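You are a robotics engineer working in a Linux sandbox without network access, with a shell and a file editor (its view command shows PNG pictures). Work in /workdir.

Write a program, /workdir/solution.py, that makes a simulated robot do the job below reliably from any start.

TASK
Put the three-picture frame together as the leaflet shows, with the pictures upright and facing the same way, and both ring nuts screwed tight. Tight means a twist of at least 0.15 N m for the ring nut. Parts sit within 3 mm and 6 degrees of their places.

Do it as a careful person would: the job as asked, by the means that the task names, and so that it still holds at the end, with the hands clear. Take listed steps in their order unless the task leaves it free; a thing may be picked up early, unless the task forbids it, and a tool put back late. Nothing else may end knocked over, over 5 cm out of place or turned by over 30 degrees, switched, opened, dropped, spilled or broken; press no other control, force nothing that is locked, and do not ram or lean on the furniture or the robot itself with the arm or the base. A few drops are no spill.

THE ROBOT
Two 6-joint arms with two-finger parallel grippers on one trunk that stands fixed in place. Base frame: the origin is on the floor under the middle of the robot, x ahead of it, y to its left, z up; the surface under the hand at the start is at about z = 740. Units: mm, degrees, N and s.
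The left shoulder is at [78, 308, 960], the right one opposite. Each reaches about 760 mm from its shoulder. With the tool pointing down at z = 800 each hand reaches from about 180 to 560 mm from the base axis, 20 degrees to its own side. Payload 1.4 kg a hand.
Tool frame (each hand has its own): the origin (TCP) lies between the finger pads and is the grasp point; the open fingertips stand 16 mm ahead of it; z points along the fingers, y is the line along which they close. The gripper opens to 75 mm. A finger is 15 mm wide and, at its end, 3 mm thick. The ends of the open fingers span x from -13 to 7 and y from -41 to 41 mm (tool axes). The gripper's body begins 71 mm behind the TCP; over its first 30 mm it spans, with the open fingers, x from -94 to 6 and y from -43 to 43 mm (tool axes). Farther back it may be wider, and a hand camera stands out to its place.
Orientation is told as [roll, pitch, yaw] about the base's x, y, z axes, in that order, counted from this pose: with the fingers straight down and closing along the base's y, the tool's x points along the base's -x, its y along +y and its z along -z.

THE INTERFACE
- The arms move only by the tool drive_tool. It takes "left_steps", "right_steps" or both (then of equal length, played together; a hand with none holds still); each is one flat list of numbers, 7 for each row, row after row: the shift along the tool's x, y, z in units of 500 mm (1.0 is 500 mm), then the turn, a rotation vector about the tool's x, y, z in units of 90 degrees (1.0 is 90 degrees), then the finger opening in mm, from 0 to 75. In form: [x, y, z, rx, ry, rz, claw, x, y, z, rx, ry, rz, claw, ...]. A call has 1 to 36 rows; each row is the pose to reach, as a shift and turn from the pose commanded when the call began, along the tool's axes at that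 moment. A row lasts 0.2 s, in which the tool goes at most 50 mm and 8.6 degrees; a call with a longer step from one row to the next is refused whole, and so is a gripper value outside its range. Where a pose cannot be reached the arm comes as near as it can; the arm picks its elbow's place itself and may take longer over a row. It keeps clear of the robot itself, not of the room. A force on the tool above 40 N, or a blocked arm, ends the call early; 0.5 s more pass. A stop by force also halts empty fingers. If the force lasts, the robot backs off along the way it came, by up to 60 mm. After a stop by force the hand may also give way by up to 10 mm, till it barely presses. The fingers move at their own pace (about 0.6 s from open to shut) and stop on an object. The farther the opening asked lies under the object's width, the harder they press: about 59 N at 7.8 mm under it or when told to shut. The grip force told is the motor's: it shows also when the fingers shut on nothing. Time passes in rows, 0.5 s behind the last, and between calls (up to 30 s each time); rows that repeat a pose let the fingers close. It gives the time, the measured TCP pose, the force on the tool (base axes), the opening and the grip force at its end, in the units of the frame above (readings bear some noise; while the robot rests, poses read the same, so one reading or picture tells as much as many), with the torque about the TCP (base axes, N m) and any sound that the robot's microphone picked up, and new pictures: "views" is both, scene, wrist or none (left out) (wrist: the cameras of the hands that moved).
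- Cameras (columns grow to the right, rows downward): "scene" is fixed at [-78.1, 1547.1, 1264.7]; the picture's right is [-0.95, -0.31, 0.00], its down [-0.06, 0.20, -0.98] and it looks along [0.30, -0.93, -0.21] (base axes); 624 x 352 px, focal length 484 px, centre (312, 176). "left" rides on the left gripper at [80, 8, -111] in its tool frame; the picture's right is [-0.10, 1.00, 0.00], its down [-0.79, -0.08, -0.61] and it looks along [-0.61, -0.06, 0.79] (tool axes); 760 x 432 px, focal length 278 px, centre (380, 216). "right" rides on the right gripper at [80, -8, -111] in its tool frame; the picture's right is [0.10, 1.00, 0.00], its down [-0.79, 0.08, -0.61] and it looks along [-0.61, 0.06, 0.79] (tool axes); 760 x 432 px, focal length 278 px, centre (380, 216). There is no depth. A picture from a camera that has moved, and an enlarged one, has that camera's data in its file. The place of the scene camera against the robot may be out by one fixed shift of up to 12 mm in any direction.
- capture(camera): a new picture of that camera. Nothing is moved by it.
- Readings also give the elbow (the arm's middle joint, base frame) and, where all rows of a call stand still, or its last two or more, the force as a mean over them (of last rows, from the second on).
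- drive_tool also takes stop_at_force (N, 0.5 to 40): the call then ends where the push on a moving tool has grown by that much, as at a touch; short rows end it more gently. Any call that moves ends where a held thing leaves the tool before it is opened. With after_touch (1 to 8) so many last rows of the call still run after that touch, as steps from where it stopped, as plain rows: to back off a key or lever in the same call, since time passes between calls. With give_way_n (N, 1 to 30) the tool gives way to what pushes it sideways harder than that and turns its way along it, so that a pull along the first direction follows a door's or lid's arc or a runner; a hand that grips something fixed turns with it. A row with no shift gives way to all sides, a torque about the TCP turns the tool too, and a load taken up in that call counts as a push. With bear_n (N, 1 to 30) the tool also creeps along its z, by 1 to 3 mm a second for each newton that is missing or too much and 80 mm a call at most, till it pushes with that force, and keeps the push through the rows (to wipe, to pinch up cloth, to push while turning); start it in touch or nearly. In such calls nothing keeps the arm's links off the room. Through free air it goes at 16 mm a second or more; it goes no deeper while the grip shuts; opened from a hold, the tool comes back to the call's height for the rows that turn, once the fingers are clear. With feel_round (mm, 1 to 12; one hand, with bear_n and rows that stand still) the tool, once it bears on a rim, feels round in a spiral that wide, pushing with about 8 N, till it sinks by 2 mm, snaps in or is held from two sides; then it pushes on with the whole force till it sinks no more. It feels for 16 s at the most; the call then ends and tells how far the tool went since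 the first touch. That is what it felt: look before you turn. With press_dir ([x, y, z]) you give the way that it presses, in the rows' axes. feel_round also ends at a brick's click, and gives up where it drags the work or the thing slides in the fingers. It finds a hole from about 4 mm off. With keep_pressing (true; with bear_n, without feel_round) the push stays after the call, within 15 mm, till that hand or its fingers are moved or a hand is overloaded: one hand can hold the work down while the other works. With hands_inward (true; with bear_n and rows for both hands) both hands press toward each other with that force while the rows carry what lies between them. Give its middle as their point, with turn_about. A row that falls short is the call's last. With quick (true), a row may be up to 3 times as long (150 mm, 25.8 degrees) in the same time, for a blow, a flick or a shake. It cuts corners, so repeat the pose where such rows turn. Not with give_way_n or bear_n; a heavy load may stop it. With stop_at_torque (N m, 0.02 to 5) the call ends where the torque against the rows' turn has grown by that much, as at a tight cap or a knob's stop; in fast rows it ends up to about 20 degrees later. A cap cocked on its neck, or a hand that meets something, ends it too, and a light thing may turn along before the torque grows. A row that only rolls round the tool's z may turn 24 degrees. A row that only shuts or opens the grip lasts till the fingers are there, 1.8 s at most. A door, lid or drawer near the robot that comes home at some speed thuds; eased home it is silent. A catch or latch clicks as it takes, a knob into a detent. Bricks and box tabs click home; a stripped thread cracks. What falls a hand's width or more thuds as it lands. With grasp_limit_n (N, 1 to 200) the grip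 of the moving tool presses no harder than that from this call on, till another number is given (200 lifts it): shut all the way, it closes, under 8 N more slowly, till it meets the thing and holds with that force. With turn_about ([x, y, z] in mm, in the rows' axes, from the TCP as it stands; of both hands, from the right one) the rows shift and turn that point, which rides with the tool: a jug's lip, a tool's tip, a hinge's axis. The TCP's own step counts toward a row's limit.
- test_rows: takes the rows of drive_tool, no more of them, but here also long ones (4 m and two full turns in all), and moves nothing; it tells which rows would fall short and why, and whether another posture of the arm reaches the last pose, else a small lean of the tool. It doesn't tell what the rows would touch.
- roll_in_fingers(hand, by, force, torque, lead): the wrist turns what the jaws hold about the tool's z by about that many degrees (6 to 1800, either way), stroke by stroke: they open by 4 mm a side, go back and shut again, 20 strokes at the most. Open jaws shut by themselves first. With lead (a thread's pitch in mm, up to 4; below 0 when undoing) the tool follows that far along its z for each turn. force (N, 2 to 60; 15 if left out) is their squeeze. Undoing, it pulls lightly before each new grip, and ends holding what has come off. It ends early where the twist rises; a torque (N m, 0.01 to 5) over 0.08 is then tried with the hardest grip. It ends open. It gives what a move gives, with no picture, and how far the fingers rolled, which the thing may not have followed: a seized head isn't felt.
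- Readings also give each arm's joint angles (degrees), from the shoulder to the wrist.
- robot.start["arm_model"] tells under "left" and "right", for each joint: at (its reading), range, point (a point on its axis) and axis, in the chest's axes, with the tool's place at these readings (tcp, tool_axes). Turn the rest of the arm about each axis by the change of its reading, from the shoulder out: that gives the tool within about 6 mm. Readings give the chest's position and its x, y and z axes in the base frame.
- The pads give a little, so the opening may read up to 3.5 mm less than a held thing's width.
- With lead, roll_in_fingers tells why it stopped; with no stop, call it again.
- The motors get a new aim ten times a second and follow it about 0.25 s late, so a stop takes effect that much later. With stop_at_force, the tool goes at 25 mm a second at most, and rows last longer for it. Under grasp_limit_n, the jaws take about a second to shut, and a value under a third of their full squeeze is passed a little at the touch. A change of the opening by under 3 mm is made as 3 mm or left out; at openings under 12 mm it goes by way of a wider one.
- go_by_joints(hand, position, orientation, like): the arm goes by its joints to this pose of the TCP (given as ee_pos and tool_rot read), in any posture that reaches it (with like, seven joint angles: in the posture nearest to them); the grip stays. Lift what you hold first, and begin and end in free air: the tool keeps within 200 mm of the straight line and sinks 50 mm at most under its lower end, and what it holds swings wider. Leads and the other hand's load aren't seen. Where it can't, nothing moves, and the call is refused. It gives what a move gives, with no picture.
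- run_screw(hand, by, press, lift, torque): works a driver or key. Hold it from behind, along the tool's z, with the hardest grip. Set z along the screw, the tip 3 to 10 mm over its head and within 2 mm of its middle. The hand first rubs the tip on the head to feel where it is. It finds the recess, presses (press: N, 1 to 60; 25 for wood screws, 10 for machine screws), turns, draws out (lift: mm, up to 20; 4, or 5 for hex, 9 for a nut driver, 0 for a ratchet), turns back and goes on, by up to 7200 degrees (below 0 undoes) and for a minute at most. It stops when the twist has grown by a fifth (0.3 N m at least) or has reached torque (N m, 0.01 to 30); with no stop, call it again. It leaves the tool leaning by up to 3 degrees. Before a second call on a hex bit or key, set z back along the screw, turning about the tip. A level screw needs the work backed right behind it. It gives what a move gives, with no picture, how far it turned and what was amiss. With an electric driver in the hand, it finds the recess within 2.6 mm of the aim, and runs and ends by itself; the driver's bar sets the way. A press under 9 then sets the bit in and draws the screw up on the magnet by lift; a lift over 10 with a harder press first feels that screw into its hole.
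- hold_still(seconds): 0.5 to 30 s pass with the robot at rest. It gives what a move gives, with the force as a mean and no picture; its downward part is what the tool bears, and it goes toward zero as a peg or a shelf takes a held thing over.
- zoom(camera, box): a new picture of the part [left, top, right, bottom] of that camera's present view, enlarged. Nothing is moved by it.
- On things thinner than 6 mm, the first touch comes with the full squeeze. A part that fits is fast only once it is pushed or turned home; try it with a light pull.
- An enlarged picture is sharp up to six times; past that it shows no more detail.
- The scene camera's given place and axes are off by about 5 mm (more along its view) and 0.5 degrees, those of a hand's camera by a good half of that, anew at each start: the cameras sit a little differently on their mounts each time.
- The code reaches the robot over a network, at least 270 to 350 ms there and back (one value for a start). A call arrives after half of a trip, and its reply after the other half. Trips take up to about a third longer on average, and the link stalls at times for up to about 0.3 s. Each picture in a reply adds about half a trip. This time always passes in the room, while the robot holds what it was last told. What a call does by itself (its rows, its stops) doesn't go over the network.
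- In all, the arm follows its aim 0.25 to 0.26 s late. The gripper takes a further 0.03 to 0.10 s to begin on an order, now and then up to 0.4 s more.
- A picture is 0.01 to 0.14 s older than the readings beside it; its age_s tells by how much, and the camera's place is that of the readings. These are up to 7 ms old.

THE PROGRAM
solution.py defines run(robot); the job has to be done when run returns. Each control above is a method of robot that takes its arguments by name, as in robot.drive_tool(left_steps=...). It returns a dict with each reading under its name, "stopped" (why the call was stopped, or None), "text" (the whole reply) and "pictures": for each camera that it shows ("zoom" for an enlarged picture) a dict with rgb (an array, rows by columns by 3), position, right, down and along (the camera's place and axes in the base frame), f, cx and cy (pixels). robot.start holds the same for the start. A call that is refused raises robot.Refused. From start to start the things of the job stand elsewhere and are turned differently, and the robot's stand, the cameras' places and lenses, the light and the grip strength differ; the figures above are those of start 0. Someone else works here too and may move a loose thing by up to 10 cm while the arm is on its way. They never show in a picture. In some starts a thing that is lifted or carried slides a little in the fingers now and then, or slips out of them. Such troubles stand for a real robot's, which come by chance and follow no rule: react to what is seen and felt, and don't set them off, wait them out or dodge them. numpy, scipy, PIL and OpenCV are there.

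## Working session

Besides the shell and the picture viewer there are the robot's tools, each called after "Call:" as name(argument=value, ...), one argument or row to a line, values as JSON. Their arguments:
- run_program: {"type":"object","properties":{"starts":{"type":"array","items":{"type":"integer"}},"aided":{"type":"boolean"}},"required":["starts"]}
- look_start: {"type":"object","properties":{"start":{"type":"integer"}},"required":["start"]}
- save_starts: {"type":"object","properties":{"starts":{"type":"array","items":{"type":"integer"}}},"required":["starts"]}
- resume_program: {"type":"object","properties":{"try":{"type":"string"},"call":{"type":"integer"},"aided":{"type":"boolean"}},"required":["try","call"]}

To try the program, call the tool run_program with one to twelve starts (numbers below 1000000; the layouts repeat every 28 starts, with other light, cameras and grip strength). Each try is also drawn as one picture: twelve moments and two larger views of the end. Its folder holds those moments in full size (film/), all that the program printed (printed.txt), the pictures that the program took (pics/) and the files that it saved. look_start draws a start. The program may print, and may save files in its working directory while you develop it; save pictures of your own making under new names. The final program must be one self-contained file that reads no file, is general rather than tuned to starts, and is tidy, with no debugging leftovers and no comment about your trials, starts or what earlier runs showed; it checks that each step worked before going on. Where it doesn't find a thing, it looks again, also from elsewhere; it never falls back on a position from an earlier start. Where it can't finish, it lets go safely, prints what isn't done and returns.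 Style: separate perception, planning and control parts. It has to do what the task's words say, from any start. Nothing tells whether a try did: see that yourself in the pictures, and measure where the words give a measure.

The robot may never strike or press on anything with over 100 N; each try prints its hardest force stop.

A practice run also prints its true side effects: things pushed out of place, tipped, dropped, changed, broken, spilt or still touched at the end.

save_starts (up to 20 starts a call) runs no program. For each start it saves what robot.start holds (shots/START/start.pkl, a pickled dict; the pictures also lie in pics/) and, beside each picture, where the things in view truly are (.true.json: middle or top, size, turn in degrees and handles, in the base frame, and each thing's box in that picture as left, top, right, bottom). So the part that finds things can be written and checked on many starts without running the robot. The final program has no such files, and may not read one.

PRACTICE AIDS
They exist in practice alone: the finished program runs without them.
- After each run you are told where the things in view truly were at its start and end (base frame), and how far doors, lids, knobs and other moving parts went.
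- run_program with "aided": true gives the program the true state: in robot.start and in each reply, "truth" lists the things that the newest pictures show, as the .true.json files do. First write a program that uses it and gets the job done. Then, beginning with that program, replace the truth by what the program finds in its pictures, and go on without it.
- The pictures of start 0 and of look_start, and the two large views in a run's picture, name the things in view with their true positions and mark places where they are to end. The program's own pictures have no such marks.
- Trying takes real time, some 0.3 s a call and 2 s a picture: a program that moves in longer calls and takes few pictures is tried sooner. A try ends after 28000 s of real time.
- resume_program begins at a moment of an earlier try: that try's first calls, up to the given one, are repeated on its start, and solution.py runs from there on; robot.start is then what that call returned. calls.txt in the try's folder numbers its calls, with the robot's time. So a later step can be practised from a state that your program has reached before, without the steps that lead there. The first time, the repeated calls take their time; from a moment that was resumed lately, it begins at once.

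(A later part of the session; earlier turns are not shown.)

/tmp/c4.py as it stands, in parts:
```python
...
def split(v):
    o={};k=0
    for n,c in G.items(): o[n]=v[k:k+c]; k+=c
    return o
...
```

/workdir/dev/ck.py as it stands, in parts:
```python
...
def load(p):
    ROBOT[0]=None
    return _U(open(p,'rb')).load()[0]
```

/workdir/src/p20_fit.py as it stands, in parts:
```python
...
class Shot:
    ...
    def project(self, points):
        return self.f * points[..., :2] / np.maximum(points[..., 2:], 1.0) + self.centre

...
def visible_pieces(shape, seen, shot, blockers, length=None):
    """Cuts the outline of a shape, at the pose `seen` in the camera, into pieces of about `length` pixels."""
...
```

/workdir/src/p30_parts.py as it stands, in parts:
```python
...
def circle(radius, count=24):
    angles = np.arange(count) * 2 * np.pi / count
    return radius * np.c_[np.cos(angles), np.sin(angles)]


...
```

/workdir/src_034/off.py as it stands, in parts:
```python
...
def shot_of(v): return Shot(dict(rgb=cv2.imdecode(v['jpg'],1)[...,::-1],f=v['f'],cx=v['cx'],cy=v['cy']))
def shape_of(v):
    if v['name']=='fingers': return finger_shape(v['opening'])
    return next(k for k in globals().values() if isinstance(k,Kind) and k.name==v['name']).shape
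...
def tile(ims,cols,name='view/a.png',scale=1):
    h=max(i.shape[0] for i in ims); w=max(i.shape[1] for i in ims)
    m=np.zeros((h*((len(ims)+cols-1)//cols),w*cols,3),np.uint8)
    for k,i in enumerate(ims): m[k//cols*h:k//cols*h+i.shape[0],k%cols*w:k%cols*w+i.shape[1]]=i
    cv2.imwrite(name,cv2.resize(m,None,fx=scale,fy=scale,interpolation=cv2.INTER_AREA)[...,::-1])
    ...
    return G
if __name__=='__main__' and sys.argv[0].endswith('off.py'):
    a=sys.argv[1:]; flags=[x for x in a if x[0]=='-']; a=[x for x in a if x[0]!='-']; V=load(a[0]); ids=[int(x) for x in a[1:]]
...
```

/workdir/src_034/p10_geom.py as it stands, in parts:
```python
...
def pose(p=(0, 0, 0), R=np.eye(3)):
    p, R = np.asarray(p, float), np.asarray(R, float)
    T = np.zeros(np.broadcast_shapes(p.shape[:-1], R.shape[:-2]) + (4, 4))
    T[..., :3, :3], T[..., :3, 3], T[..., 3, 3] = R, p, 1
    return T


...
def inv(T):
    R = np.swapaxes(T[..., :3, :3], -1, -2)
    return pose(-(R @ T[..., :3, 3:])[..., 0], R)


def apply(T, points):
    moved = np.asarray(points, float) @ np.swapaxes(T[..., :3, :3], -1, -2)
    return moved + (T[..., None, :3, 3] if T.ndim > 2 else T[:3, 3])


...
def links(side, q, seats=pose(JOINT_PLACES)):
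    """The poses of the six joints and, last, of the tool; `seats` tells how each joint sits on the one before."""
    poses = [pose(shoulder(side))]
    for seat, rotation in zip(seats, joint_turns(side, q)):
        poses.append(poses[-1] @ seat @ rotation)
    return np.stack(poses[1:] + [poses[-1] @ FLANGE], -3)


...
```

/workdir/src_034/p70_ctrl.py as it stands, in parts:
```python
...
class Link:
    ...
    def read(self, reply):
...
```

View /workdir/view/a.png

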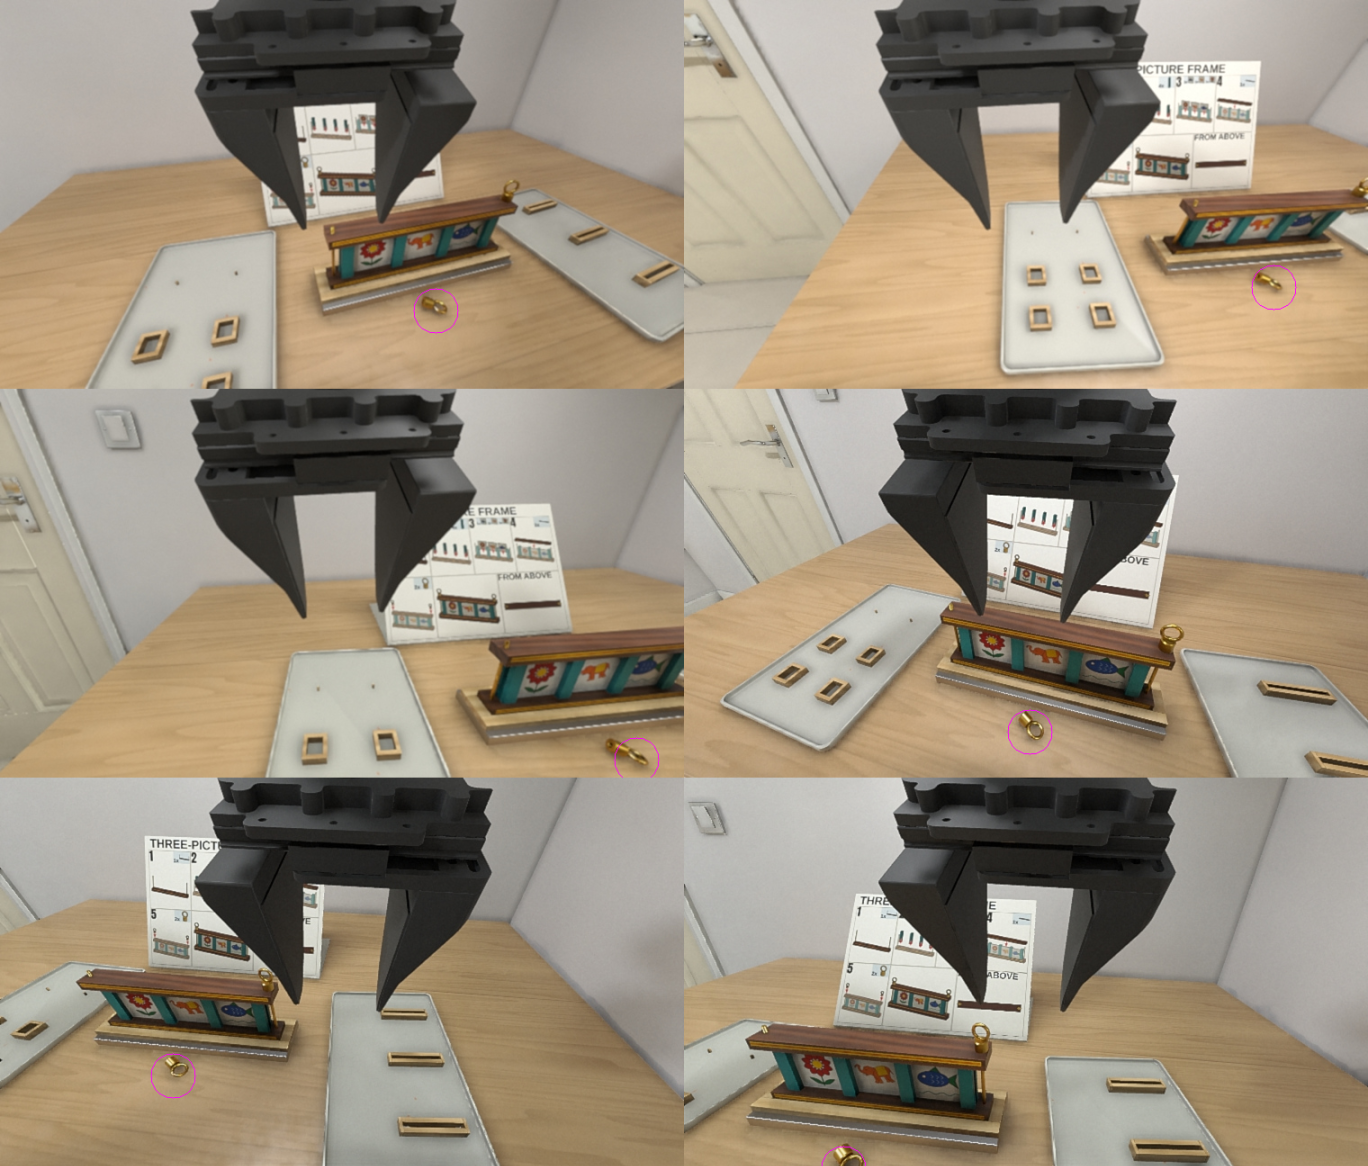

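```bash
cd /workdir && cat dev/ck.py; grep -h '^KEY' runs/03[2-5]*/notes.txt | sed 's/KEY [0-9]* //; s/[0-9]\+/N/g' | sort | uniq -c | sort -rn | head -20; grep -l leant runs/*/notes.txt; cat > dev/t2.py <<'EOF'
exec(open('dev/ck.py').read())
j=load('runs/035_start12/c526.pkl'); L=pickle.load(open('runs/035_start12/log.pkl','rb'))
print(j.foot.pose[:3,3])
for l in L:
    if 553<=l['call']<=556:
        P=j.right.links(l['q']); print(l['call'],l['q'],l['F']); print(P[:,:3,3])
EOF
python3 dev/t2.py; ls runs/035_start12/film
```

```text
import sys; _a=sys.argv; sys.argv=['x']
exec(open('/workdir/solution.py').read())
sys.argv=_a
def load(p):
    ROBOT[0]=None
    return _U(open(p,'rb')).load()[0]
      8 the right forearm leant on something, up to N N 
      2 heard thud
runs/035_start12/notes.txt
[512.57 -139.51 776.97]
553 [0.67 38.48 118.20 19.48 57.43 90.28] [2.2, -1.6, -0.5]
[[64.93 -303.67 956.77]
 [84.94 -303.89 957.06]
 [248.18 -305.49 1164.78]
 [398.99 -306.36 962.70]
 [401.03 -306.33 888.73]
 [401.48 -307.55 890.59]
 [405.57 -179.57 775.71]]
555 [1.46 40.60 118.08 13.45 57.39 92.34] [-5.3, -2.7, 4.7]
[[64.93 -303.67 956.77]
 [84.94 -303.62 957.06]
 [255.76 -302.86 1158.59]
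 [399.42 -301.76 951.37]
 [406.64 -301.69 877.73]
 [406.97 -302.91 879.61]
 [418.94 -174.84 765.39]]
556 [-28.34 0.92 98.96 80.28 90.17 -27.86] [1.9, 0.7, 0.0]
[[64.93 -303.67 956.77]
 [82.32 -313.57 957.00]
 [83.53 -317.36 1221.16]
 [302.54 -441.34 1236.72]
 [300.17 -439.22 1162.79]
 [300.68 -439.55 1164.97]
 [250.91 -431.21 1000.52]]
00_0s.png
01_50s.png
02_107s.png
03_155s.png
04_247s.png
05_388s.png
06_599s.png
07_775s.png
08_956s.png
09_1119s.png
10_1375s.png
11_1614s.png
```

```bash
cd /workdir && sed -n '553,557p' runs/035_start12/calls.txt; python3 -c "
import cv2
a=cv2.imread('runs/035_start12/film/08_956s.png'); b=cv2.imread('runs/035_start12/film/09_1119s.png'); c=cv2.imread('start0/pics/000_scene.png'); print(a.shape,c.shape)
import numpy as np
cv2.imwrite('view/a.png',np.vstack([a,b]) if a.shape[1]>900 else np.hstack([a,b]))"
```

```text
553 939.1 s drive_tool
554 939.5 s zoom
555 941.5 s drive_tool
556 943.0 s drive_tool
557 944.4 s drive_tool
(400, 640, 3) (352, 624, 3)
```

View /workdir/view/a.png

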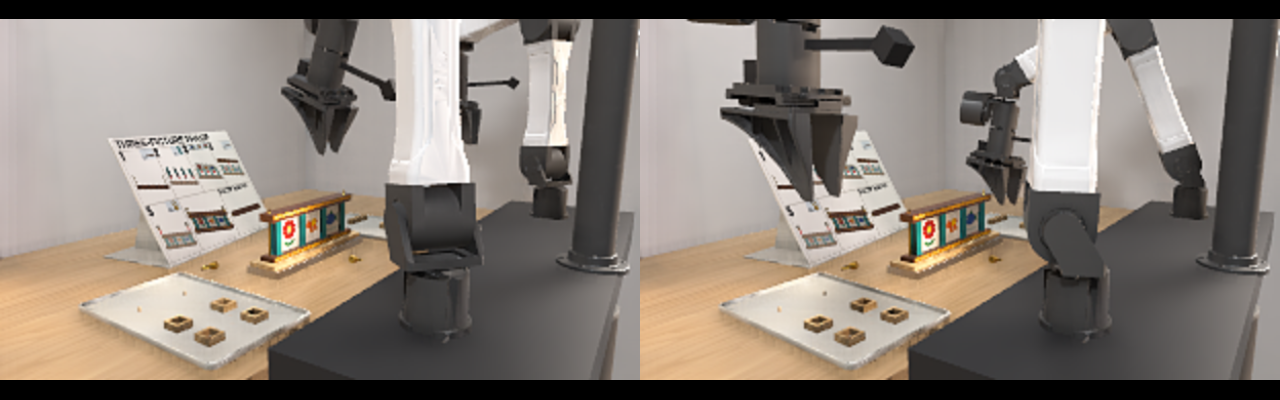

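```bash
cd /workdir && cat > dev/t3.py <<'EOF'
exec(open('/workdir/src/off.py').read().split("if __name__")[0])
ims=[]
for s in (0,3,7,12):
    st=pickle.load(open(f'shots/{s}/start.pkl','rb')); p=st['pictures']['scene']
    cam=pose(p['position'],np.array([p['right'],p['down'],p['along']]).T); K=4
    img=cv2.resize(np.ascontiguousarray(p['rgb']),None,fx=K,fy=K,interpolation=cv2.INTER_CUBIC)
    q=np.delete(np.array(st['left_joint angles'],float),2); P=links('left',q)
    def px(x): c=apply(inv(cam),x); return (p['f']*c[...,:2]/c[...,2:]+(p['cx'],p['cy']))*K
    for k,balls in ((3,[(55,0,-74,36),(0,0,0,40)]),(2,[(x,0,55,36) for x in (130,190)]),(6,[(-44,0,-120,36),(-44,0,-166,48),(-44,0,-215,48),(88,0,-122,22)])):
        for b in balls:
            w=apply(P[k],b[:3]); d=apply(inv(cam),w)[2]
            cv2.circle(img,tuple(px(w).astype(int)),int(b[3]*p['f']/d*K),(255,0,255) if k!=6 else (0,255,0),1)
    c=px(P[4][:3,3]).astype(int); print(c,p['position'],q)
    ims.append(np.pad(img,((300,300),(300,300),(0,0)))[c[1]:c[1]+600,c[0]:c[0]+600])
tile(ims,2)
EOF
python3 dev/t3.py
```

```text
[1184  497] [ -78.1 1547.1 1264.7] [-25.1   5.6  99.6  74.8  90.7 -25. ]
[1162 -227] [ 302.3  900.1 1115.2] [-30.7   5.3  90.6  83.8  90.6 -30.5]
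[1148  650] [-351.6 1852.9 1720.9] [-26.4   5.5  95.2  79.1  90.8 -26.2]
[471  34] [-107.8  743.3 1067.3] [-28.5   5.9  99.   74.8  90.7 -28.2]
```

View /workdir/view/a.png

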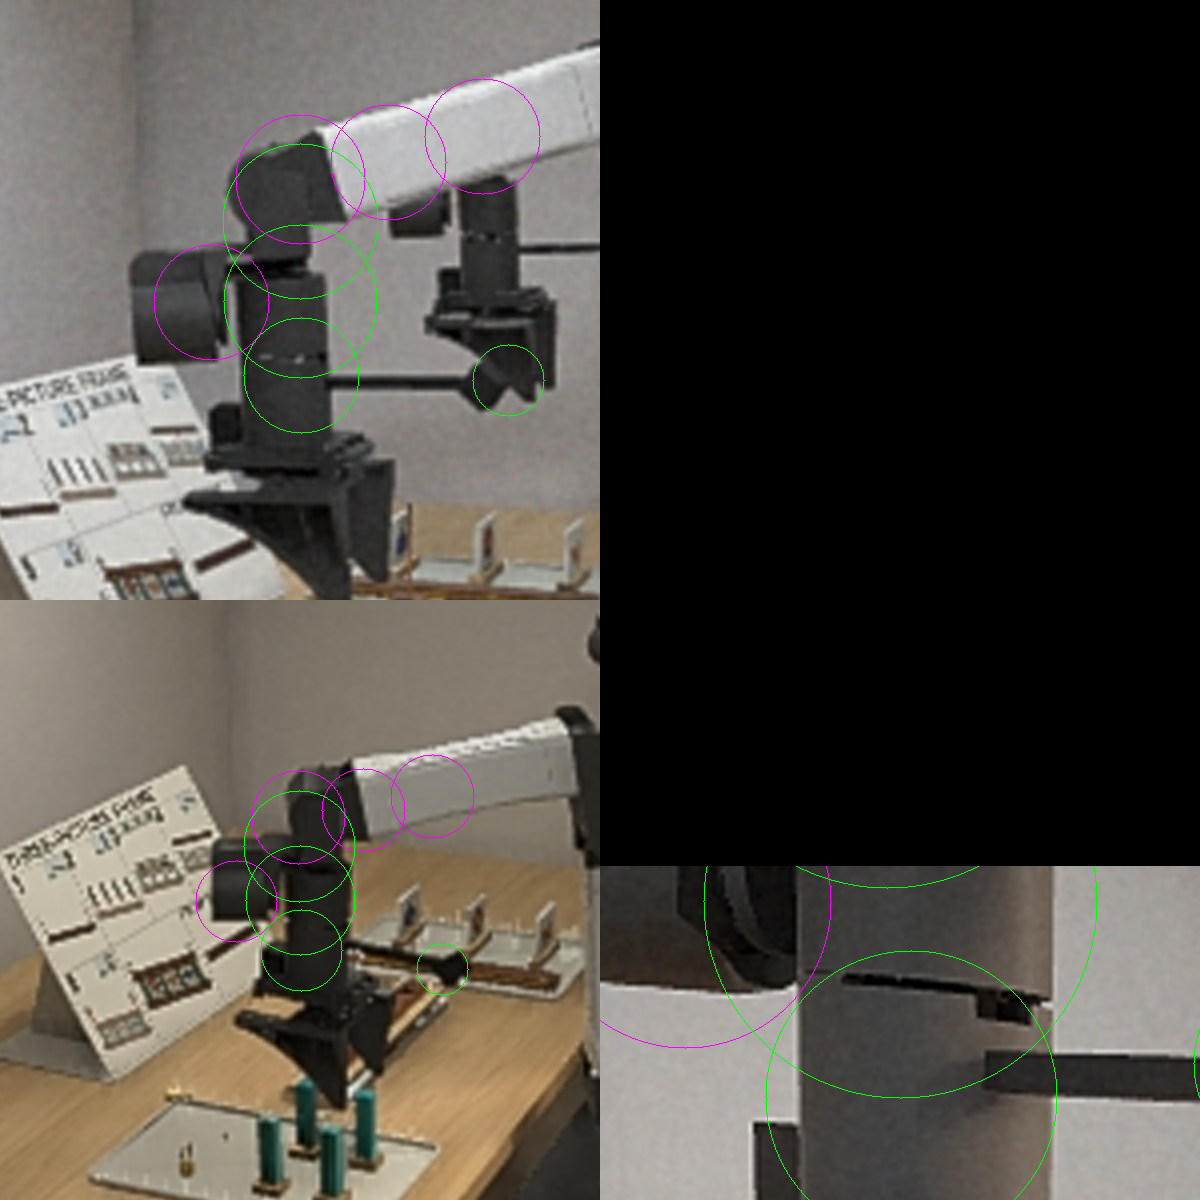

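```bash
cd /workdir && for s in 5 8; do W=150 ./nt 035_start$s | sed -n '/DONE.*head/,$p' | grep 'DONE\|TROUBLE\|PECK\|nut at\|^move\|^take\|view\|NUT ON\|KEY'; done
```

```text
DONE c426 t673 the head rail
move ring nut 0.98 left lean 90 16.00 [461.51 277.80 756.22] False
take ring nut left miss [-1.99 0.34 -1.04 -0.33 -0.38 -0.02] width 15.40
move ring nut 0.34 left lean 73 24.00 [462.43 -175.82 868.02] True
take ring nut left miss [-0.99 0.39 -0.27 -0.00 0.37 -0.43] width 22.90
  view [0.91 -0.40 -0.07] [104.51 244.00 -109.87] q [57.43 41.37 86.62 -12.72 123.97 17.33]
  PECK c472 [-0.10 -0.54 -2.33]
  nut at [-0.15 -0.20 -3.54 0.75 -0.09 0.04]
  nut at [-0.09 -0.25 -3.69 0.95 -0.21 -0.00]
  nut at [-0.02 -0.26 -3.78 1.00 -0.32 -0.01]
  nut at [-0.04 -0.26 -3.94 1.08 -0.30 -0.05]
NUT ON [0.09 -141.15 91.26] ([465.0, -172.0, 887.0], 69.0, 0)
DONE c487 t776 putting on the right ring nut
DONE c566 t1019 running down the right ring nut
move ring nut 1.22 left lean 120 16.00 [461.70 277.33 756.20] False
take ring nut left miss [-0.95 0.80 -0.42 -0.17 -0.42 0.16] width 15.40
move ring nut 0.97 left lean 90 16.00 [358.92 -34.07 751.16] False
take ring nut left miss [0.72 0.28 -0.87 -0.37 0.12 0.02] width 15.40
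move ring nut 0.31 right lean 73 24.00 [465.21 106.19 867.85] True
take ring nut right miss [-1.23 -0.20 -0.77 0.05 -0.10 -0.15] width 22.90
  view [1.00 0.03 -0.03] [19.84 -270.52 -98.17] q [59.14 38.17 89.96 -6.72 143.66 30.27]
  PECK c623 [1.02 2.15 -0.04]
  nut at [0.75 2.39 0.26 -0.76 -2.01 0.19]
  PECK c634 [1.24 0.54 -1.02]
  nut at [1.37 0.17 -0.60 -0.51 -0.76 0.25]
  nut at [1.64 0.38 -0.54 -0.44 -0.98 0.21]
  PECK c647 [0.75 0.05 -0.03]
  nut at [0.41 0.36 0.32 -0.60 -0.21 -0.33]
  PECK c659 [-0.15 -0.09 -0.13]
  nut at [-0.28 0.17 0.44 -1.25 0.44 -0.10]
  PECK c671 [-0.15 -1.07 -0.15]
  nut at [-0.32 -1.22 0.44 -1.48 0.41 -0.33]
  PECK c687 [1.45 2.05 -0.34]
  nut at [1.21 2.09 0.15 -0.85 0.36 -0.00]
TROUBLE c690 the ring nut does not go onto the rod
  view [1.00 0.04 -0.08] [20.88 -268.44 -98.45] q [58.54 38.48 86.55 0.67 140.97 33.14]
  PECK c710 [0.85 0.97 -0.11]
  nut at [0.25 1.00 0.29 -0.48 0.14 -0.10]
  PECK c720 [0.45 0.51 -0.11]
  nut at [0.12 0.36 0.33 -0.52 0.19 -0.19]
  PECK c731 [0.48 0.28 -0.83]
  nut at [0.58 -0.21 -0.42 -0.31 0.03 -0.37]
  PECK c750 [-0.19 -0.63 -0.42]
  nut at [-0.31 -0.52 0.29 -1.17 0.06 -0.40]
  PECK c761 [1.02 0.11 -0.96]
  nut at [0.74 -0.03 -0.36 -0.99 -0.03 -0.42]
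  PECK c773 [0.59 0.00 -1.67]
  nut at [1.54 0.07 -0.99 -1.12 0.50 -0.25]
  nut at [1.59 -0.01 -1.22 -1.15 0.44 -0.27]
  nut at [1.71 -0.11 -1.34 -1.13 0.40 -0.30]
  nut at [1.83 -0.16 -1.45 -1.15 0.38 -0.33]
TROUBLE c785 the ring nut does not go onto the rod
move ring nut 0.30 right lean 73 24.00 [467.46 105.83 867.80] True
take ring nut right miss [-0.93 -0.48 -0.39 0.17 0.44 -0.51] width 22.90
  view [1.00 0.01 -0.04] [22.08 -268.49 -99.45] q [58.69 38.44 88.25 -2.86 143.33 34.69]
  PECK c840 [-0.45 -0.46 -3.31]
  nut at [-0.27 -0.30 -3.44 -1.52 -0.22 0.16]
  nut at [-0.02 -0.51 -4.64 -1.40 -0.06 0.12]
NUT ON [0.04 141.11 91.62] ([465.0, 111.0, 887.0], 93.0, 0)
DONE c849 t1459 putting on the left ring nut
DONE c990 t1803 tightening the left ring nut
DONE c1092 t1964 tightening the right ring nut
DONE c428 t724 the head rail
move ring nut 1.25 left lean 79 17.88 [366.52 -1.84 751.19] False
take ring nut left miss [-2.02 0.12 -0.52 0.32 -0.39 0.17] width 14.30
KEY 442 heard thud
TROUBLE c443 the left arm was stopped: stopped in row 8 (left hand): the held thing left the tool; the commanded pose is now the measured one
move ring nut 2.24 left lean 69 17.88 [443.56 257.22 756.24] False
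take ring nut left miss [-1.94 0.51 0.38 -0.13 -0.07 0.43] width 14.40
TROUBLE c479 the left arm was stopped: stopped in row 6 (left hand): the held thing left the tool; the commanded pose is now the measured one
move ring nut 1.06 left lean 93 16.00 [442.95 257.06 756.24] False
take ring nut left miss [-0.24 -1.15 -1.63 0.21 0.05 -0.02] width 15.50
move ring nut 0.30 left lean 73 24.00 [475.16 -210.79 868.07] True
take ring nut left miss [-1.39 -0.56 -0.52 -0.15 0.26 0.01] width 22.90
  view [0.93 -0.35 -0.08] [125.40 233.68 -109.69] q [58.63 52.01 68.59 -2.83 123.71 18.47]
  PECK c539 [-0.07 0.19 -2.08]
  nut at [-0.47 0.12 -1.56 0.66 0.48 -0.11]
  nut at [-0.52 -0.02 -1.69 0.65 0.65 -0.09]
  nut at [-0.62 -0.15 -1.70 0.68 0.64 -0.10]
  nut at [-0.71 -0.22 -1.82 0.65 0.67 -0.10]
  PECK c560 [0.03 0.53 -1.62]
  nut at [-0.20 0.28 -1.27 0.64 0.30 -0.17]
  nut at [-0.27 0.16 -1.35 0.61 0.42 -0.15]
  nut at [-0.33 0.10 -1.41 0.60 0.52 -0.12]
  nut at [-0.39 0.03 -1.49 0.59 0.65 -0.13]
  PECK c576 [-0.27 0.04 -2.38]
  nut at [-1.14 -0.24 -2.53 0.71 0.35 -0.02]
  nut at [-1.30 -0.48 -3.04 0.83 0.82 -0.04]
  nut at [-1.35 -0.53 -3.30 0.84 1.16 -0.04]
  nut at [-1.48 -0.57 -3.50 0.85 1.52 -0.11]
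NUT ON [-0.02 -141.16 91.21] ([466.0, -220.0, 887.0], 70.0, 0)
DONE c591 t986 putting on the right ring nut
DONE c670 t1233 running down the right ring nut
move ring nut 1.27 left lean 140 17.88 [365.81 -1.63 751.05] False
take ring nut left miss [-0.40 1.66 -0.53 -0.01 -0.14 0.32] width 14.40
move ring nut 1.06 left lean 119 16.00 [365.81 -1.63 751.05] False
take ring nut left miss [-0.73 1.92 0.15 -0.27 -0.41 -0.13] width 14.60
move ring nut 0.45 left lean 73 24.00 [469.28 71.65 867.93] True
take ring nut left miss [-0.58 0.36 0.36 -0.23 -0.55 0.02] width 22.90
  view [0.94 0.35 -0.03] [-61.07 263.96 -98.60] q [45.89 25.78 111.96 -4.94 148.75 38.92]
  PECK c726 [-0.20 0.74 -0.39]
  nut at [0.03 0.61 -0.02 1.17 -0.85 -0.23]
  PECK c744 [-0.24 0.61 -0.47]
  nut at [-0.16 0.52 0.00 1.15 -0.53 0.06]
  PECK c754 [-0.97 1.21 -0.46]
  nut at [-0.41 1.28 -0.12 1.10 0.64 0.15]
  PECK c765 [1.43 -1.23 -0.20]
  nut at [0.89 -1.67 -0.51 0.69 -0.13 0.18]
  PECK c776 [0.21 0.05 -0.29]
  nut at [0.09 -0.04 -0.53 1.04 -0.19 0.16]
  PECK c793 [1.16 0.31 -0.84]
  nut at [1.21 -0.08 -0.21 0.85 0.73 0.08]
TROUBLE c796 the ring nut does not go onto the rod
  view [0.93 0.37 -0.07] [-62.15 277.02 -49.71] q [45.54 25.33 110.52 -1.07 147.53 40.93]
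  PECK c810 [-0.05 0.19 -0.53]
  nut at [-0.12 -0.25 0.14 0.47 0.04 0.04]
  PECK c822 [0.39 0.21 -0.15]
  nut at [0.29 -0.19 0.07 1.33 0.03 0.18]
  PECK c833 [1.17 -0.38 -0.42]
  nut at [0.88 -0.94 -0.00 1.19 -0.04 0.13]
  PECK c844 [1.13 -0.33 -0.08]
  nut at [0.85 -0.78 0.03 1.36 -0.07 0.10]
  PECK c854 [0.50 0.55 0.03]
  nut at [0.52 0.40 0.06 0.93 0.18 0.39]
  PECK c865 [0.44 -0.76 -0.27]
  nut at [0.00 -0.93 0.19 0.86 0.24 0.29]
TROUBLE c868 the ring nut does not go onto the rod
move ring nut 1.04 left lean 104 16.00 [439.66 259.31 756.04] False
take ring nut left miss [0.20 -0.05 0.41 -0.08 0.26 -0.13] width 14.90
move ring nut 1.04 left lean 104 16.00 [362.62 1.89 751.24] False
take ring nut left miss [0.15 -0.48 0.56 -0.01 -0.11 -0.05] width 14.80
move ring nut 0.35 left lean 73 24.00 [465.94 75.49 868.04] True
take ring nut left miss [-1.06 -0.02 0.47 -0.00 -0.23 -0.21] width 22.80
  view [0.95 0.31 -0.05] [-62.66 261.89 -101.36] q [45.60 24.62 112.86 -5.16 148.26 37.19]
  PECK c948 [0.42 0.51 -3.04]
  nut at [-0.32 0.23 -2.70 1.71 -0.42 -0.25]
  nut at [-0.43 0.66 -4.48 1.55 -1.17 -0.17]
NUT ON [-0.42 141.05 91.48] ([465.0, 61.0, 887.0], 110.0, 0)
DONE c957 t1672 putting on the left ring nut
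DONE c1086 t2003 tightening the left ring nut
DONE c1183 t2159 tightening the right ring nut
```

```bash
cd /workdir && grep -A8 'PECK c659\|PECK c720' runs/035_start5/notes.txt | cut -c1-150; grep -A8 'PECK c776\|PECK c810' runs/035_start8/notes.txt | cut -c1-150; cat src/p20_fit.py
```

```text
  PECK c659 [-0.15 -0.09 -0.13]
  v649 r foot rail z1.9 sup 0.89 8  [0.18 -0.42 0.08 -0.04 0.02 -0.02] sd [1.50 1.10 1.00 0.20 0.40 0.40] 0.1s
  v650 r head rail z1.9 sup 0.62 28  [-0.69 -0.08 -0.47 -0.00 0.04 -0.07] sd [1.40 0.20 1.00 0.20 0.40 0.40] 0.2s
  v651 r ring nut z1.9 sup 0.89 40  [0.52 0.07 0.12 0.13 0.17 -0.42] sd [0.70 0.20 0.40 0.40 1.00 2.30] 0.0s
  v652 l foot rail z3.5 sup 0.96 17  [0.10 0.01 -0.01 0.00 0.12 0.02] sd [0.40 1.00 0.70 0.20 0.30 0.10] 0.1s
  v653 l head rail z3.5 sup 0.81 25  [0.08 0.28 0.20 0.11 0.09 -0.02] sd [0.30 0.90 0.60 0.20 0.30 0.10] 0.0s
  v654 l ring nut z3.5 sup 0.88 15  [-0.15 -0.38 0.07 0.16 1.28 1.04] sd [0.90 0.90 0.50 0.50 0.90 2.40] 0.0s
  nut at [-0.28 0.17 0.44 -1.25 0.44 -0.10]
  level [-0.35 0.15 -0.30] [0.07 0.13 -0.07 0.09 0.18 -0.09]
--
  PECK c720 [0.45 0.51 -0.11]
  v744 r foot rail z1.9 sup 0.88 8  [-0.08 0.07 0.14 -0.07 0.02 -0.00] sd [1.50 1.20 1.00 0.20 0.40 0.40] 0.1s
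  v745 r head rail z1.9 sup 0.64 28  [-1.20 -0.05 -0.30 -0.01 0.04 0.04] sd [1.40 0.20 1.00 0.20 0.40 0.40] 0.1s
  v746 r ring nut z1.9 sup 0.90 40  [0.27 0.01 0.11 -0.02 -0.09 -0.08] sd [0.70 0.20 0.40 0.40 1.00 2.20] 0.0s
  v747 l foot rail z3.5 sup 0.96 17  [0.32 0.21 -0.01 0.02 0.12 0.01] sd [0.40 1.10 0.80 0.20 0.30 0.10] 0.1s
  v748 l head rail z3.5 sup 0.70 27  [0.08 0.14 0.49 0.17 0.07 -0.03] sd [0.30 1.00 0.80 0.20 0.30 0.10] 0.0s
  v749 l ring nut z3.5 sup 0.92 16  [-0.27 -0.42 0.09 0.07 1.34 -0.73] sd [0.90 1.00 0.50 0.50 1.00 2.30] 0.0s
  nut at [0.12 0.36 0.33 -0.52 0.19 -0.19]
  level [0.48 -0.52 -0.21] [0.03 0.13 -0.11 0.32 0.05 -0.00]
  PECK c776 [0.21 0.05 -0.29]
  v755 l foot rail z1.7 sup 0.93 8  [-0.68 -0.08 -0.02 0.01 0.08 0.04] sd [1.50 1.20 1.00 0.20 0.40 0.40] 0.1s
  v756 l head rail z1.7 sup 0.71 26  [1.06 0.61 0.56 -0.06 -0.08 0.12] sd [1.40 0.50 1.00 0.20 0.40 0.40] 0.1s
  v757 l ring nut z1.7 sup 0.93 38  [0.59 -0.01 0.19 -0.01 0.09 -0.53] sd [0.70 0.20 0.30 0.40 0.90 2.40] 0.0s
  v758 r foot rail z3.5 sup 0.00 0 LOST [0.00 0.00 0.00 0.00 0.00 0.00] sd [0.60 0.80 0.50 0.20 0.30 0.20] 0.0s
  v759 r head rail z3.5 sup 0.91 51  [0.15 0.03 -0.14 0.01 -0.09 -0.14] sd [0.50 0.90 0.40 0.20 0.30 0.10] 0.0s
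  v760 r ring nut z3.5 sup 0.83 14  [-0.11 0.58 0.28 0.06 0.85 -0.70] sd [0.90 0.90 0.40 0.50 0.90 2.40] 0.0s
  nut at [0.09 -0.04 -0.53 1.04 -0.19 0.16]
  level [-0.09 0.04 -0.13] [0.09 0.06 0.06 -0.26 0.21 0.08]
--
  PECK c810 [-0.05 0.19 -0.53]
  v802 l foot rail z1.7 sup 0.94 10  [-0.98 0.10 -0.07 0.03 0.10 0.05] sd [1.50 1.20 1.00 0.30 0.40 0.40] 0.1s
  v803 l head rail z1.7 sup 0.67 27  [2.46 0.80 -1.38 -0.27 -0.02 -0.37] sd [1.40 0.40 1.00 0.20 0.40 0.40] 0.1s
  v804 l ring nut z1.7 sup 0.95 37  [0.70 0.01 0.01 0.02 -1.01 -0.41] sd [0.70 0.20 0.30 0.40 0.90 2.20] 0.0s
  v805 r foot rail z3.6 sup 0.00 0 LOST [0.00 0.00 0.00 0.00 0.00 0.00] sd [0.70 1.10 0.40 0.20 0.30 0.20] 0.0s
  v806 r head rail z3.6 sup 0.87 71  [0.21 0.51 -0.44 -0.17 0.16 -0.25] sd [0.60 1.10 0.40 0.20 0.30 0.20] 0.0s
  v807 r ring nut z3.6 sup 0.90 14  [-0.68 -0.25 -0.18 -0.00 1.81 -0.05] sd [0.90 1.10 0.40 0.50 0.90 2.30] 0.0s
  nut at [-0.12 -0.25 0.14 0.47 0.04 0.04]
  level [0.15 0.08 0.15] [0.11 -0.00 -0.17 -0.02 0.29 0.03]
# ======================================================================================================================
# Perception: fitting the outlines of known shapes to pictures
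# ======================================================================================================================

# The way in which the colour changes on leaving a thing across its edge. ANY has no fixed way; NONE is not used.
NONE, ANY, DARK, TEAL, BRASS, GOLD, PALE, INK = range(-1, 7)
TINTS = np.array([[0, 0, 0], [0.4, 0.4, 0.2], [0.7, -0.28, -0.28], [-0.25, -0.25, 0.8], [-0.5, -0.5, 0.3],
                  [-0.15, -0.3, -0.55], [0.25, 0.35, 0.4]], np.float32)
OPPONENT = np.array([[1 / 3, 0.8, 0.4], [1 / 3, -0.8, 0.4], [1 / 3, 0.0, -0.8]], np.float32)


class Shot:
    """One picture, whole or enlarged, with the pixel maths of its camera."""

    def __init__(self, picture):
        self.rgb = np.asarray(picture["rgb"])[..., :3]
        self.f = float(picture["f"])
        self.centre = np.array([picture["cx"], picture["cy"]], float) - 0.5
        self.size = np.array(self.rgb.shape[1::-1], float)
        self.smooth = cv2.GaussianBlur(self.rgb.astype(np.float32), (0, 0), 0.7)
        self._edge_maps = {}

    def project(self, points):
        return self.f * points[..., :2] / np.maximum(points[..., 2:], 1.0) + self.centre

    def rays(self, pixels):
        pixels = np.asarray(pixels, float)
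        return np.concatenate([(pixels - self.centre) / self.f, np.ones(pixels.shape[:-1] + (1,))], -1)

    def inside(self, pixels, margin=0.0):
        return np.all((pixels >= margin) & (pixels <= self.size - 1 - margin), axis=-1)

    def lookup(self, image, pixels):
        u = np.rint(np.clip(pixels, 0, self.size - 1)).astype(int)
        return image[u[..., 1], u[..., 0]]

    def edge_maps(self, tint, blur):
        """For twelve outward directions: how well an edge of this tint is supported within `blur` pixels."""
        if (tint, 0) not in self._edge_maps:
            image = cv2.GaussianBlur(self.smooth, (0, 0), 0.7)
            value = image.mean(2) if tint == ANY else image @ TINTS[tint]
            gx, gy = (cv2.Sobel(value, cv2.CV_32F, i, 1 - i, scale=0.125) for i in (1, 0))
            size = np.hypot(gx, gy) + 1e-6
            contrast = (size / (cv2.blur(image.mean(2), (7, 7)) + 25)) ** 2
            strength = 255 * contrast / (contrast + 0.035 ** 2)
            maps = []
            for angle in np.arange(12, dtype=np.float32) * np.float32(np.pi / 6):
                agree = (gx * np.cos(angle) + gy * np.sin(angle)) / size
                agree = np.square(agree if tint == ANY else np.maximum(agree, 0))
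                maps.append((strength * agree * agree * agree).astype(np.uint8))
            self._edge_maps[tint, 0] = maps
        if (tint, blur) not in self._edge_maps:
            reach, box = np.ones((blur | 1, blur | 1), np.uint8), (int(1.2 * blur) | 1,) * 2
            self._edge_maps[tint, blur] = np.array([cv2.blur(cv2.blur(cv2.dilate(m, reach), box), box) for m in self._edge_maps[tint, 0]])
        return self._edge_maps[tint, blur]


class Shape:
    """Straight edges and cylinders that show in a picture, and the boxes that hide what lies behind them.
    No picture tells the shape's pose better than to `mm` and `degrees`."""

    def __init__(self, mm=0.08, degrees=0.08):
        self.edges, self.cylinders, self.boxes = [], [], np.zeros((0, 2, 3))
        self.error = spread([mm] * 3, [degrees] * 3)

    def ridge(self, a, b, face, other, tint, crease=NONE):
        """A convex edge between two faces; `crease` is its tint where both of them show."""
        self.edges.append((np.array([a, b], float), np.array([face, other], float), tint, crease, False))

    def mark(self, a, b, face, outward, tint):
        """A border within one face, or of a face whose neighbour does not matter."""
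        self.edges.append((np.array([a, b], float), np.array([face, outward], float), tint, tint, True))

    def patch(self, corners, face, tint):
        """The border of a patch whose corners run counter-clockwise about the normal of its face."""
        for a, b in zip(corners, np.roll(corners, -1, 0)):
            self.mark(a, b, face, np.cross(b - a, face), tint)

    def loft(self, rings, tint, crease=NONE):
        """A body through counter-clockwise rings of corners, from the lowest ring to the highest."""
        rings = np.asarray(rings, float)
        ahead = np.roll(rings, -1, 1)
        sides = unit(np.cross((ahead - rings)[:-1], np.diff(rings, axis=0)))
        faces = np.concatenate([np.broadcast_to(-EZ, rings[:1].shape), sides, np.broadcast_to(EZ, rings[:1].shape)])
        for level, k in np.ndindex(*rings.shape[:2]):
            self.ridge(rings[level, k], ahead[level, k], faces[level, k], faces[level + 1, k], tint, crease)
            if level < len(sides) and np.cross(sides[level, k - 1], sides[level, k])[2] > 0:
                self.ridge(rings[level, k], rings[level + 1, k], sides[level, k - 1], sides[level, k], tint, crease)

    def cylinder(self, a, b, radius, tint):
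        self.cylinders.append((np.array([a, b], float), radius, tint))

    def solid(self, low, high):
        self.boxes = np.concatenate([self.boxes, [[low, high]]])

    @cached_property
    def _edge_table(self):
        return [np.array(column) for column in zip(*self.edges)]

    def outline(self, eye):
        """The edges seen from this point: their ends, ordered so that the outside lies to the left, and their tints."""
        ends, faces, tints, creases, flat = self._edge_table
        facing = np.einsum("nfi,ni->nf", faces, unit(eye - ends.mean(1)))
        both = ~flat & (facing.min(1) > 0.02)
        tints = np.where(both, creases, tints)
        keep = np.where(flat, facing[:, 0] > 0.1, facing.max(1) > 0.02) & (tints != NONE)
        ends, out, tints = ends[keep], np.where((flat | both)[:, None], faces[:, 1], faces.sum(1))[keep], tints[keep]
        if self.cylinders:
            axes, radii, kinds = (np.array(column) for column in zip(*self.cylinders))
            along, toward = unit(axes[:, 1] - axes[:, 0]), eye - axes[:, 0]
            toward = toward - along * (along * toward).sum(1, keepdims=True)
            near = np.minimum(radii / np.linalg.norm(toward, axis=1), 0.99)[:, None]
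            for sign in (-1, 1):
                aside = radii[:, None] * (near * unit(toward) + sign * np.sqrt(1 - near ** 2) * np.cross(along, unit(toward)))
                ends, out, tints = np.r_[ends, axes + aside[:, None]], np.r_[out, aside], np.r_[tints, kinds]
        ordered = (np.cross(ends[:, 1] - ends[:, 0], ends[:, 0] - eye) * out).sum(1) > 0
        return np.where(ordered[:, None, None], ends, ends[:, ::-1]), tints


def hidden(points, blockers):
    """Which points, given in the camera, lie behind one of the blockers: (pose in the camera, boxes, growth)."""
    result = np.zeros(len(points), bool)
    for seen, boxes, grow in blockers:
        back = inv(seen)
        eye, ray = back[:3, 3], back[:3, :3] @ points.T
        ray = np.where(np.abs(ray) < 1e-6, 1e-6, ray)[:, None]
        a, b = (boxes[:, 0] - grow - eye).T[..., None] / ray, (boxes[:, 1] + grow - eye).T[..., None] / ray
        enter, leave = np.minimum(a, b).max(0), np.maximum(a, b).min(0)
        result |= ((enter < leave) & (enter < 1) & (enter > 0)).any(0)
    return result


def visible_pieces(shape, seen, shot, blockers, length=None):
    """Cuts the outline of a shape, at the pose `seen` in the camera, into pieces of about `length` pixels."""
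    length = length or 14 * (shot.f / 278) ** 0.5
    ends, tints = shape.outline(inv(seen)[:3, 3])
    rays = unit(apply(seen, ends))
    span = shot.f * np.linalg.norm(np.cross(rays[:, 0], rays[:, 1]), axis=1)
    counts = np.where(span > 3, np.minimum(span // length + 1, 200), 0).astype(int)
    edge = np.repeat(np.arange(len(ends)), counts)
    index = np.arange(len(edge)) - np.repeat(np.cumsum(counts) - counts, counts)
    trim = np.minimum(0.2, (1.5 + shot.f / 600) / span[edge])[:, None]
    along = trim + (1 - 2 * trim) * (index[:, None] + (0, 1)) / counts[edge, None]
    pieces = ends[edge, :1] + along[..., None] * (ends[edge, 1:] - ends[edge, :1])
    points = apply(seen, pieces.reshape(-1, 3))
    good = (points[:, 2] > 20) & shot.inside(shot.project(points), 3)
    good[good] = ~hidden(points[good], [(seen, shape.boxes, -0.4)] + blockers)
    good = good.reshape(-1, 2).all(1)
    return pieces[good], tints[edge[good]]


def outward(ends):
    return unit(ends[..., 1, :] - ends[..., 0, :]) @ np.array([[0.0, -1.0], [1.0, 0.0]])


def pixel_jacobian(shot, seen, points, normals):
    """Pixels that each point moves along its normal for a unit nudge of the shape."""
    c = apply(seen, points)
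    pull = shot.f / c[:, 2:] * np.c_[normals, -(normals * c[:, :2]).sum(1) / c[:, 2]] @ seen[:3, :3]
    return np.c_[pull, np.radians(np.cross(points, pull))]


def edge_candidates(shot, ends, tints, reach, count=4):
    """The strongest edges across each piece: their outward distances from it in pixels and their strengths."""
    along = np.linspace(0, 1, 10)[None, :, None, None]
    across = np.arange(-reach - 2, reach + 2.01, 0.5)
    grid = (ends[:, None, None, 0] * (1 - along) + ends[:, None, None, 1] * along
            + across[:, None] * outward(ends)[:, None, None])
    flat = grid.reshape(-1, len(across), 2).astype(np.float32)
    strip = cv2.remap(shot.smooth, flat[..., 0], flat[..., 1], cv2.INTER_CUBIC, borderMode=cv2.BORDER_REPLICATE)
    profile = strip.reshape(len(ends), 10, -1, 3).mean(1)
    profile = cv2.GaussianBlur(profile, (0, 1), sigmaX=1.0 if shot.f < 500 else 2.0, borderType=cv2.BORDER_REPLICATE)
    change = profile[:, 2:] - profile[:, :-2]
    slope = np.where(tints[:, None] == ANY, np.linalg.norm(change @ OPPONENT, axis=2),
                     np.einsum("nwc,nc->nw", change, TINTS[tints]))
    left, mid, right = slope[:, :-2], slope[:, 1:-1], slope[:, 2:]
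    size = np.where((mid > left) & (mid >= right) & (mid > 0), mid / (profile[:, 2:-2].mean(2) + 25), 0)
    where = across[2:-2] + 0.25 * (left - right) / np.minimum(left - 2 * mid + right, -1e-6)
    best = np.argsort(-size, axis=1)[:, :count]
    size = np.take_along_axis(size, best, 1)
    return np.where(size > 0, np.take_along_axis(where, best, 1), 0), size ** 2 / (size ** 2 + 0.022 ** 2)


class Fit:
    """A shape's pose in the camera, the information (inverse covariance) that the picture gave about it,
    the share of its outline that was found, and the number of pieces in that outline."""

    def __init__(self, seen, information=np.zeros((6, 6)), support=0.0, pieces=0):
        self.seen, self.information, self.support, self.pieces = seen, information, support, pieces


def refine(shape, seen, shot, blockers, doubt, prior, slack=(1.6, 0.8, 0.5)):
    """Pulls the outline onto the edges nearby. `doubt` is the covariance of the pose `prior`; `slack` tells
    how far off, in mm, edges are looked for in each round."""
    stiffness = np.linalg.inv(doubt)
    fit = Fit(seen)
    for give in slack:
        pieces, tints = visible_pieces(shape, seen, shot, blockers)
        if len(pieces) < 3:
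            return Fit(seen)
        ends = shot.project(apply(seen, pieces))
        per_mm = shot.f / apply(seen, pieces.mean(1))[:, 2]
        where, strength = edge_candidates(shot, ends, tints, int(np.clip(2.5 * give * np.median(per_mm), 3, 40)))
        J = pixel_jacobian(shot, seen, pieces.mean(1), outward(ends))
        noise = 1.5 * np.hypot(0.35, 0.08 * per_mm)
        home, step = offset(seen, prior), np.zeros(6)
        for part in np.linspace(0, 1, 10):
            sigma = (np.maximum(give * per_mm, noise) ** (1 - part) * noise ** part)[:, None]
            weight = strength * np.exp(-0.5 * ((where - (J @ step)[:, None]) / sigma) ** 2)
            weight /= weight.sum(1, keepdims=True) + 0.15
            scaled = weight * (1.5 / sigma) ** 2
            information = J.T @ (scaled.sum(1)[:, None] * J)
            step = np.linalg.solve(information + stiffness, J.T @ (scaled * where).sum(1) + stiffness @ home)
        seen = seen @ nudge(step)
        fit = Fit(seen, information, float(weight.sum(1).mean() / 0.87), len(J))
    return fit


def search(shape, seen, shot, blockers, doubt, blurs, tries=600):
    """Random search, within the covariance `doubt`, for the pose whose outline lies best on edges."""
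    rng = np.random.default_rng(0)
    stiffness = np.linalg.inv(doubt)
    steps = rng.multivariate_normal(np.zeros(6), doubt, 4 * tries)
    best = seen
    for blur in blurs:
        pieces, tints = visible_pieces(shape, best, shot, blockers, 10)
        if len(pieces) < 4:
            break
        keep = np.unique(np.linspace(0, len(pieces) - 1, 130).astype(int))
        pieces, tints = pieces[keep], tints[keep]
        ends = shot.project(apply(seen @ nudge(steps), pieces.reshape(-1, 3))).reshape(len(steps), -1, 2, 2)
        normals, middle = outward(ends), ends.mean(2)
        direction = np.rint(np.arctan2(normals[..., 1], normals[..., 0]) * 6 / np.pi).astype(int) % 12
        u = np.rint(np.clip(middle, 0, shot.size - 1)).astype(int)
        hits = np.zeros(direction.shape)
        for tint in np.unique(tints):
            k = tints == tint
            hits[:, k] = shot.edge_maps(tint, blur)[direction[:, k], u[:, k, 1], u[:, k, 0]] / 255
        score = np.where(shot.inside(middle), hits, 0.25).mean(1) - 0.004 * np.einsum("ni,ij,nj->n", steps, stiffness, steps)
        elite = steps[np.argsort(-score)[:30]]
        scatter = rng.multivariate_normal(np.zeros(6), 0.5 * np.cov(elite.T) + 1e-3 * doubt, tries)
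        steps = np.r_[elite, elite[(30 * rng.random(tries) ** 2).astype(int)] + scatter * rng.choice([0.3, 1.0], (tries, 1))]
        best = seen @ nudge(elite[0])
    return best


def fit_shape(shape, expected, shot, blockers, doubt):
    """The best fit near the expected pose; a search comes first where the outline may lie far from it."""
    pieces, _ = visible_pieces(shape, expected, shot, blockers)
    if len(pieces) < 4:
        return Fit(expected)
    J = pixel_jacobian(shot, expected, pieces.mean(1), outward(shot.project(apply(expected, pieces))))
    pixels = np.sqrt(np.einsum("ni,ij,nj->n", J, doubt, J).mean())
    loose = pixels * apply(expected, pieces.mean(1))[:, 2].mean() / shot.f > 0.6
    fit = refine(shape, expected, shot, blockers, doubt, expected, (1.6, 0.8, 0.5) if loose else (0.8, 0.5))
    if loose or fit.support < 0.7:
        blurs = (25, 15, 15, 9, 9, 5, 5, 3) if pixels > 20 else (15, 9, 9, 5, 5, 3) if pixels > 6 else (9, 5, 5, 3)
        other = refine(shape, search(shape, expected, shot, blockers, 1.5 * doubt, blurs), shot, blockers, doubt, expected)
        if other.support > fit.support + 0.02 and other.pieces > 0.5 * fit.pieces:
            return other
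    return fit
```

```bash
cd /workdir && cat > dev/crop.py <<'EOF'
# crops around a view's body: python3 dev/crop.py run half_mm ids...
exec(open('/workdir/src/off.py').read().split("if __name__")[0])
def crop(V,i,mm=30,size=460,plain=False,centre=None):
    v=V[i]; sh=shot_of(v); c=apply(v['seen'],(0,0,5) if centre is None else centre); p=sh.project(c); h=mm*sh.f/c[2]; K=size/(2*h)
    M=np.array([[K,0,size/2-K*p[0]],[0,K,size/2-K*p[1]]]); img=cv2.warpAffine(np.ascontiguousarray(sh.rgb),M,(size,size),flags=cv2.INTER_CUBIC)
    for u in V:
        if u['call']==v['call'] and not plain:
            for e in sh.project(apply(u['seen'],visible_pieces(shape_of(u),u['seen'],sh,u['blockers'],8)[0])):
                e=e@M[:,:2].T+M[:,2]; cv2.line(img,tuple(np.rint(e[0]*16).astype(int)),tuple(np.rint(e.mean(0)*16).astype(int)),(0,255,0) if u['found'] else (255,0,0),1,cv2.LINE_AA,4)
    img=np.ascontiguousarray(img[::-1,::-1]); cv2.putText(img,'v%d'%i,(4,18),0,.6,(255,0,255),2); return img
if __name__=='__main__' and sys.argv[0].endswith('crop.py'):
    a=sys.argv[1:]; plain='-p' in a; a=[x for x in a if x!='-p']; V=load(a[0]); tile([crop(V,int(i),float(a[1]),plain=plain) for i in a[2:]],3)
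EOF
grep -B7 'PECK c659' runs/035_start5/notes.txt | cut -c1-150; grep -B8 'PECK c840' runs/035_start5/notes.txt | cut -c1-150
```

```text
  v643 r foot rail z1.9 sup 0.87 8  [0.05 0.26 -0.01 -0.01 0.01 0.00] sd [1.10 0.40 0.40 0.10 0.30 0.30] 0.0s
  v644 r head rail z1.9 sup 0.65 37  [-0.49 -0.08 0.18 -0.06 0.37 -0.16] sd [1.00 0.20 0.40 0.10 0.30 0.30] 0.2s
  v645 r ring nut z1.9 sup 0.83 42  [0.20 0.03 -0.03 -0.12 0.26 -0.37] sd [0.70 0.20 0.40 0.40 1.00 2.30] 0.0s
  v646 l foot rail z3.5 sup 0.90 17  [-0.12 -0.10 -0.02 -0.01 0.13 0.00] sd [0.20 1.00 0.70 0.20 0.20 0.10] 0.0s
  v647 l head rail z3.5 sup 0.79 26  [0.18 0.18 0.30 0.12 0.13 -0.06] sd [0.30 0.90 0.60 0.20 0.30 0.10] 0.0s
  v648 l ring nut z3.5 sup 0.83 17  [-0.36 -0.28 -0.14 -0.05 1.55 1.31] sd [0.50 0.90 0.40 0.50 0.90 2.40] 0.0s
  aim 3 seen [-0.00 0.45] h 6.2 [-0.68 0.14 0.06]
  PECK c659 [-0.15 -0.09 -0.13]
      trim [0.07 0.00 -0.22 0.00 0.00 0.00] [0.03 0.00 0.18 0.10 0.03 0.07]
  v889 r foot rail z1.9 sup 0.88 8  [0.09 0.09 -0.01 -0.01 0.00 0.00] sd [1.00 0.40 0.40 0.20 0.30 0.30] 0.0s
  v890 r head rail z1.9 sup 0.63 27  [-0.60 -0.08 0.13 0.01 0.06 -0.02] sd [0.90 0.20 0.40 0.20 0.30 0.30] 0.1s
  v891 r ring nut z1.9 sup 0.88 42  [1.29 0.03 -0.01 0.07 -2.79 0.87] sd [0.70 0.20 0.30 0.40 0.90 2.60] 0.0s
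  v892 l foot rail z3.5 sup 0.95 15  [0.31 0.08 -0.06 0.02 -0.09 -0.10] sd [0.20 1.20 0.80 0.20 0.20 0.10] 0.0s
  v893 l head rail z3.5 sup 0.80 25  [0.30 -0.41 0.67 0.24 0.30 -0.20] sd [0.30 1.10 0.80 0.20 0.30 0.10] 0.0s
  v894 l ring nut z3.5 sup 0.95 16  [-0.19 -0.58 -0.43 0.03 1.20 -0.19] sd [0.50 1.10 0.50 0.50 0.90 2.60] 0.0s
  aim 3 seen [-0.57 -0.67] h 6.1 [-0.90 -1.14 0.29]
  PECK c840 [-0.45 -0.46 -3.31]
```

```bash
cd /workdir && python3 dev/crop.py runs/035_start5 24 645 648 651 654 891 894
```

```text
(no output)
```

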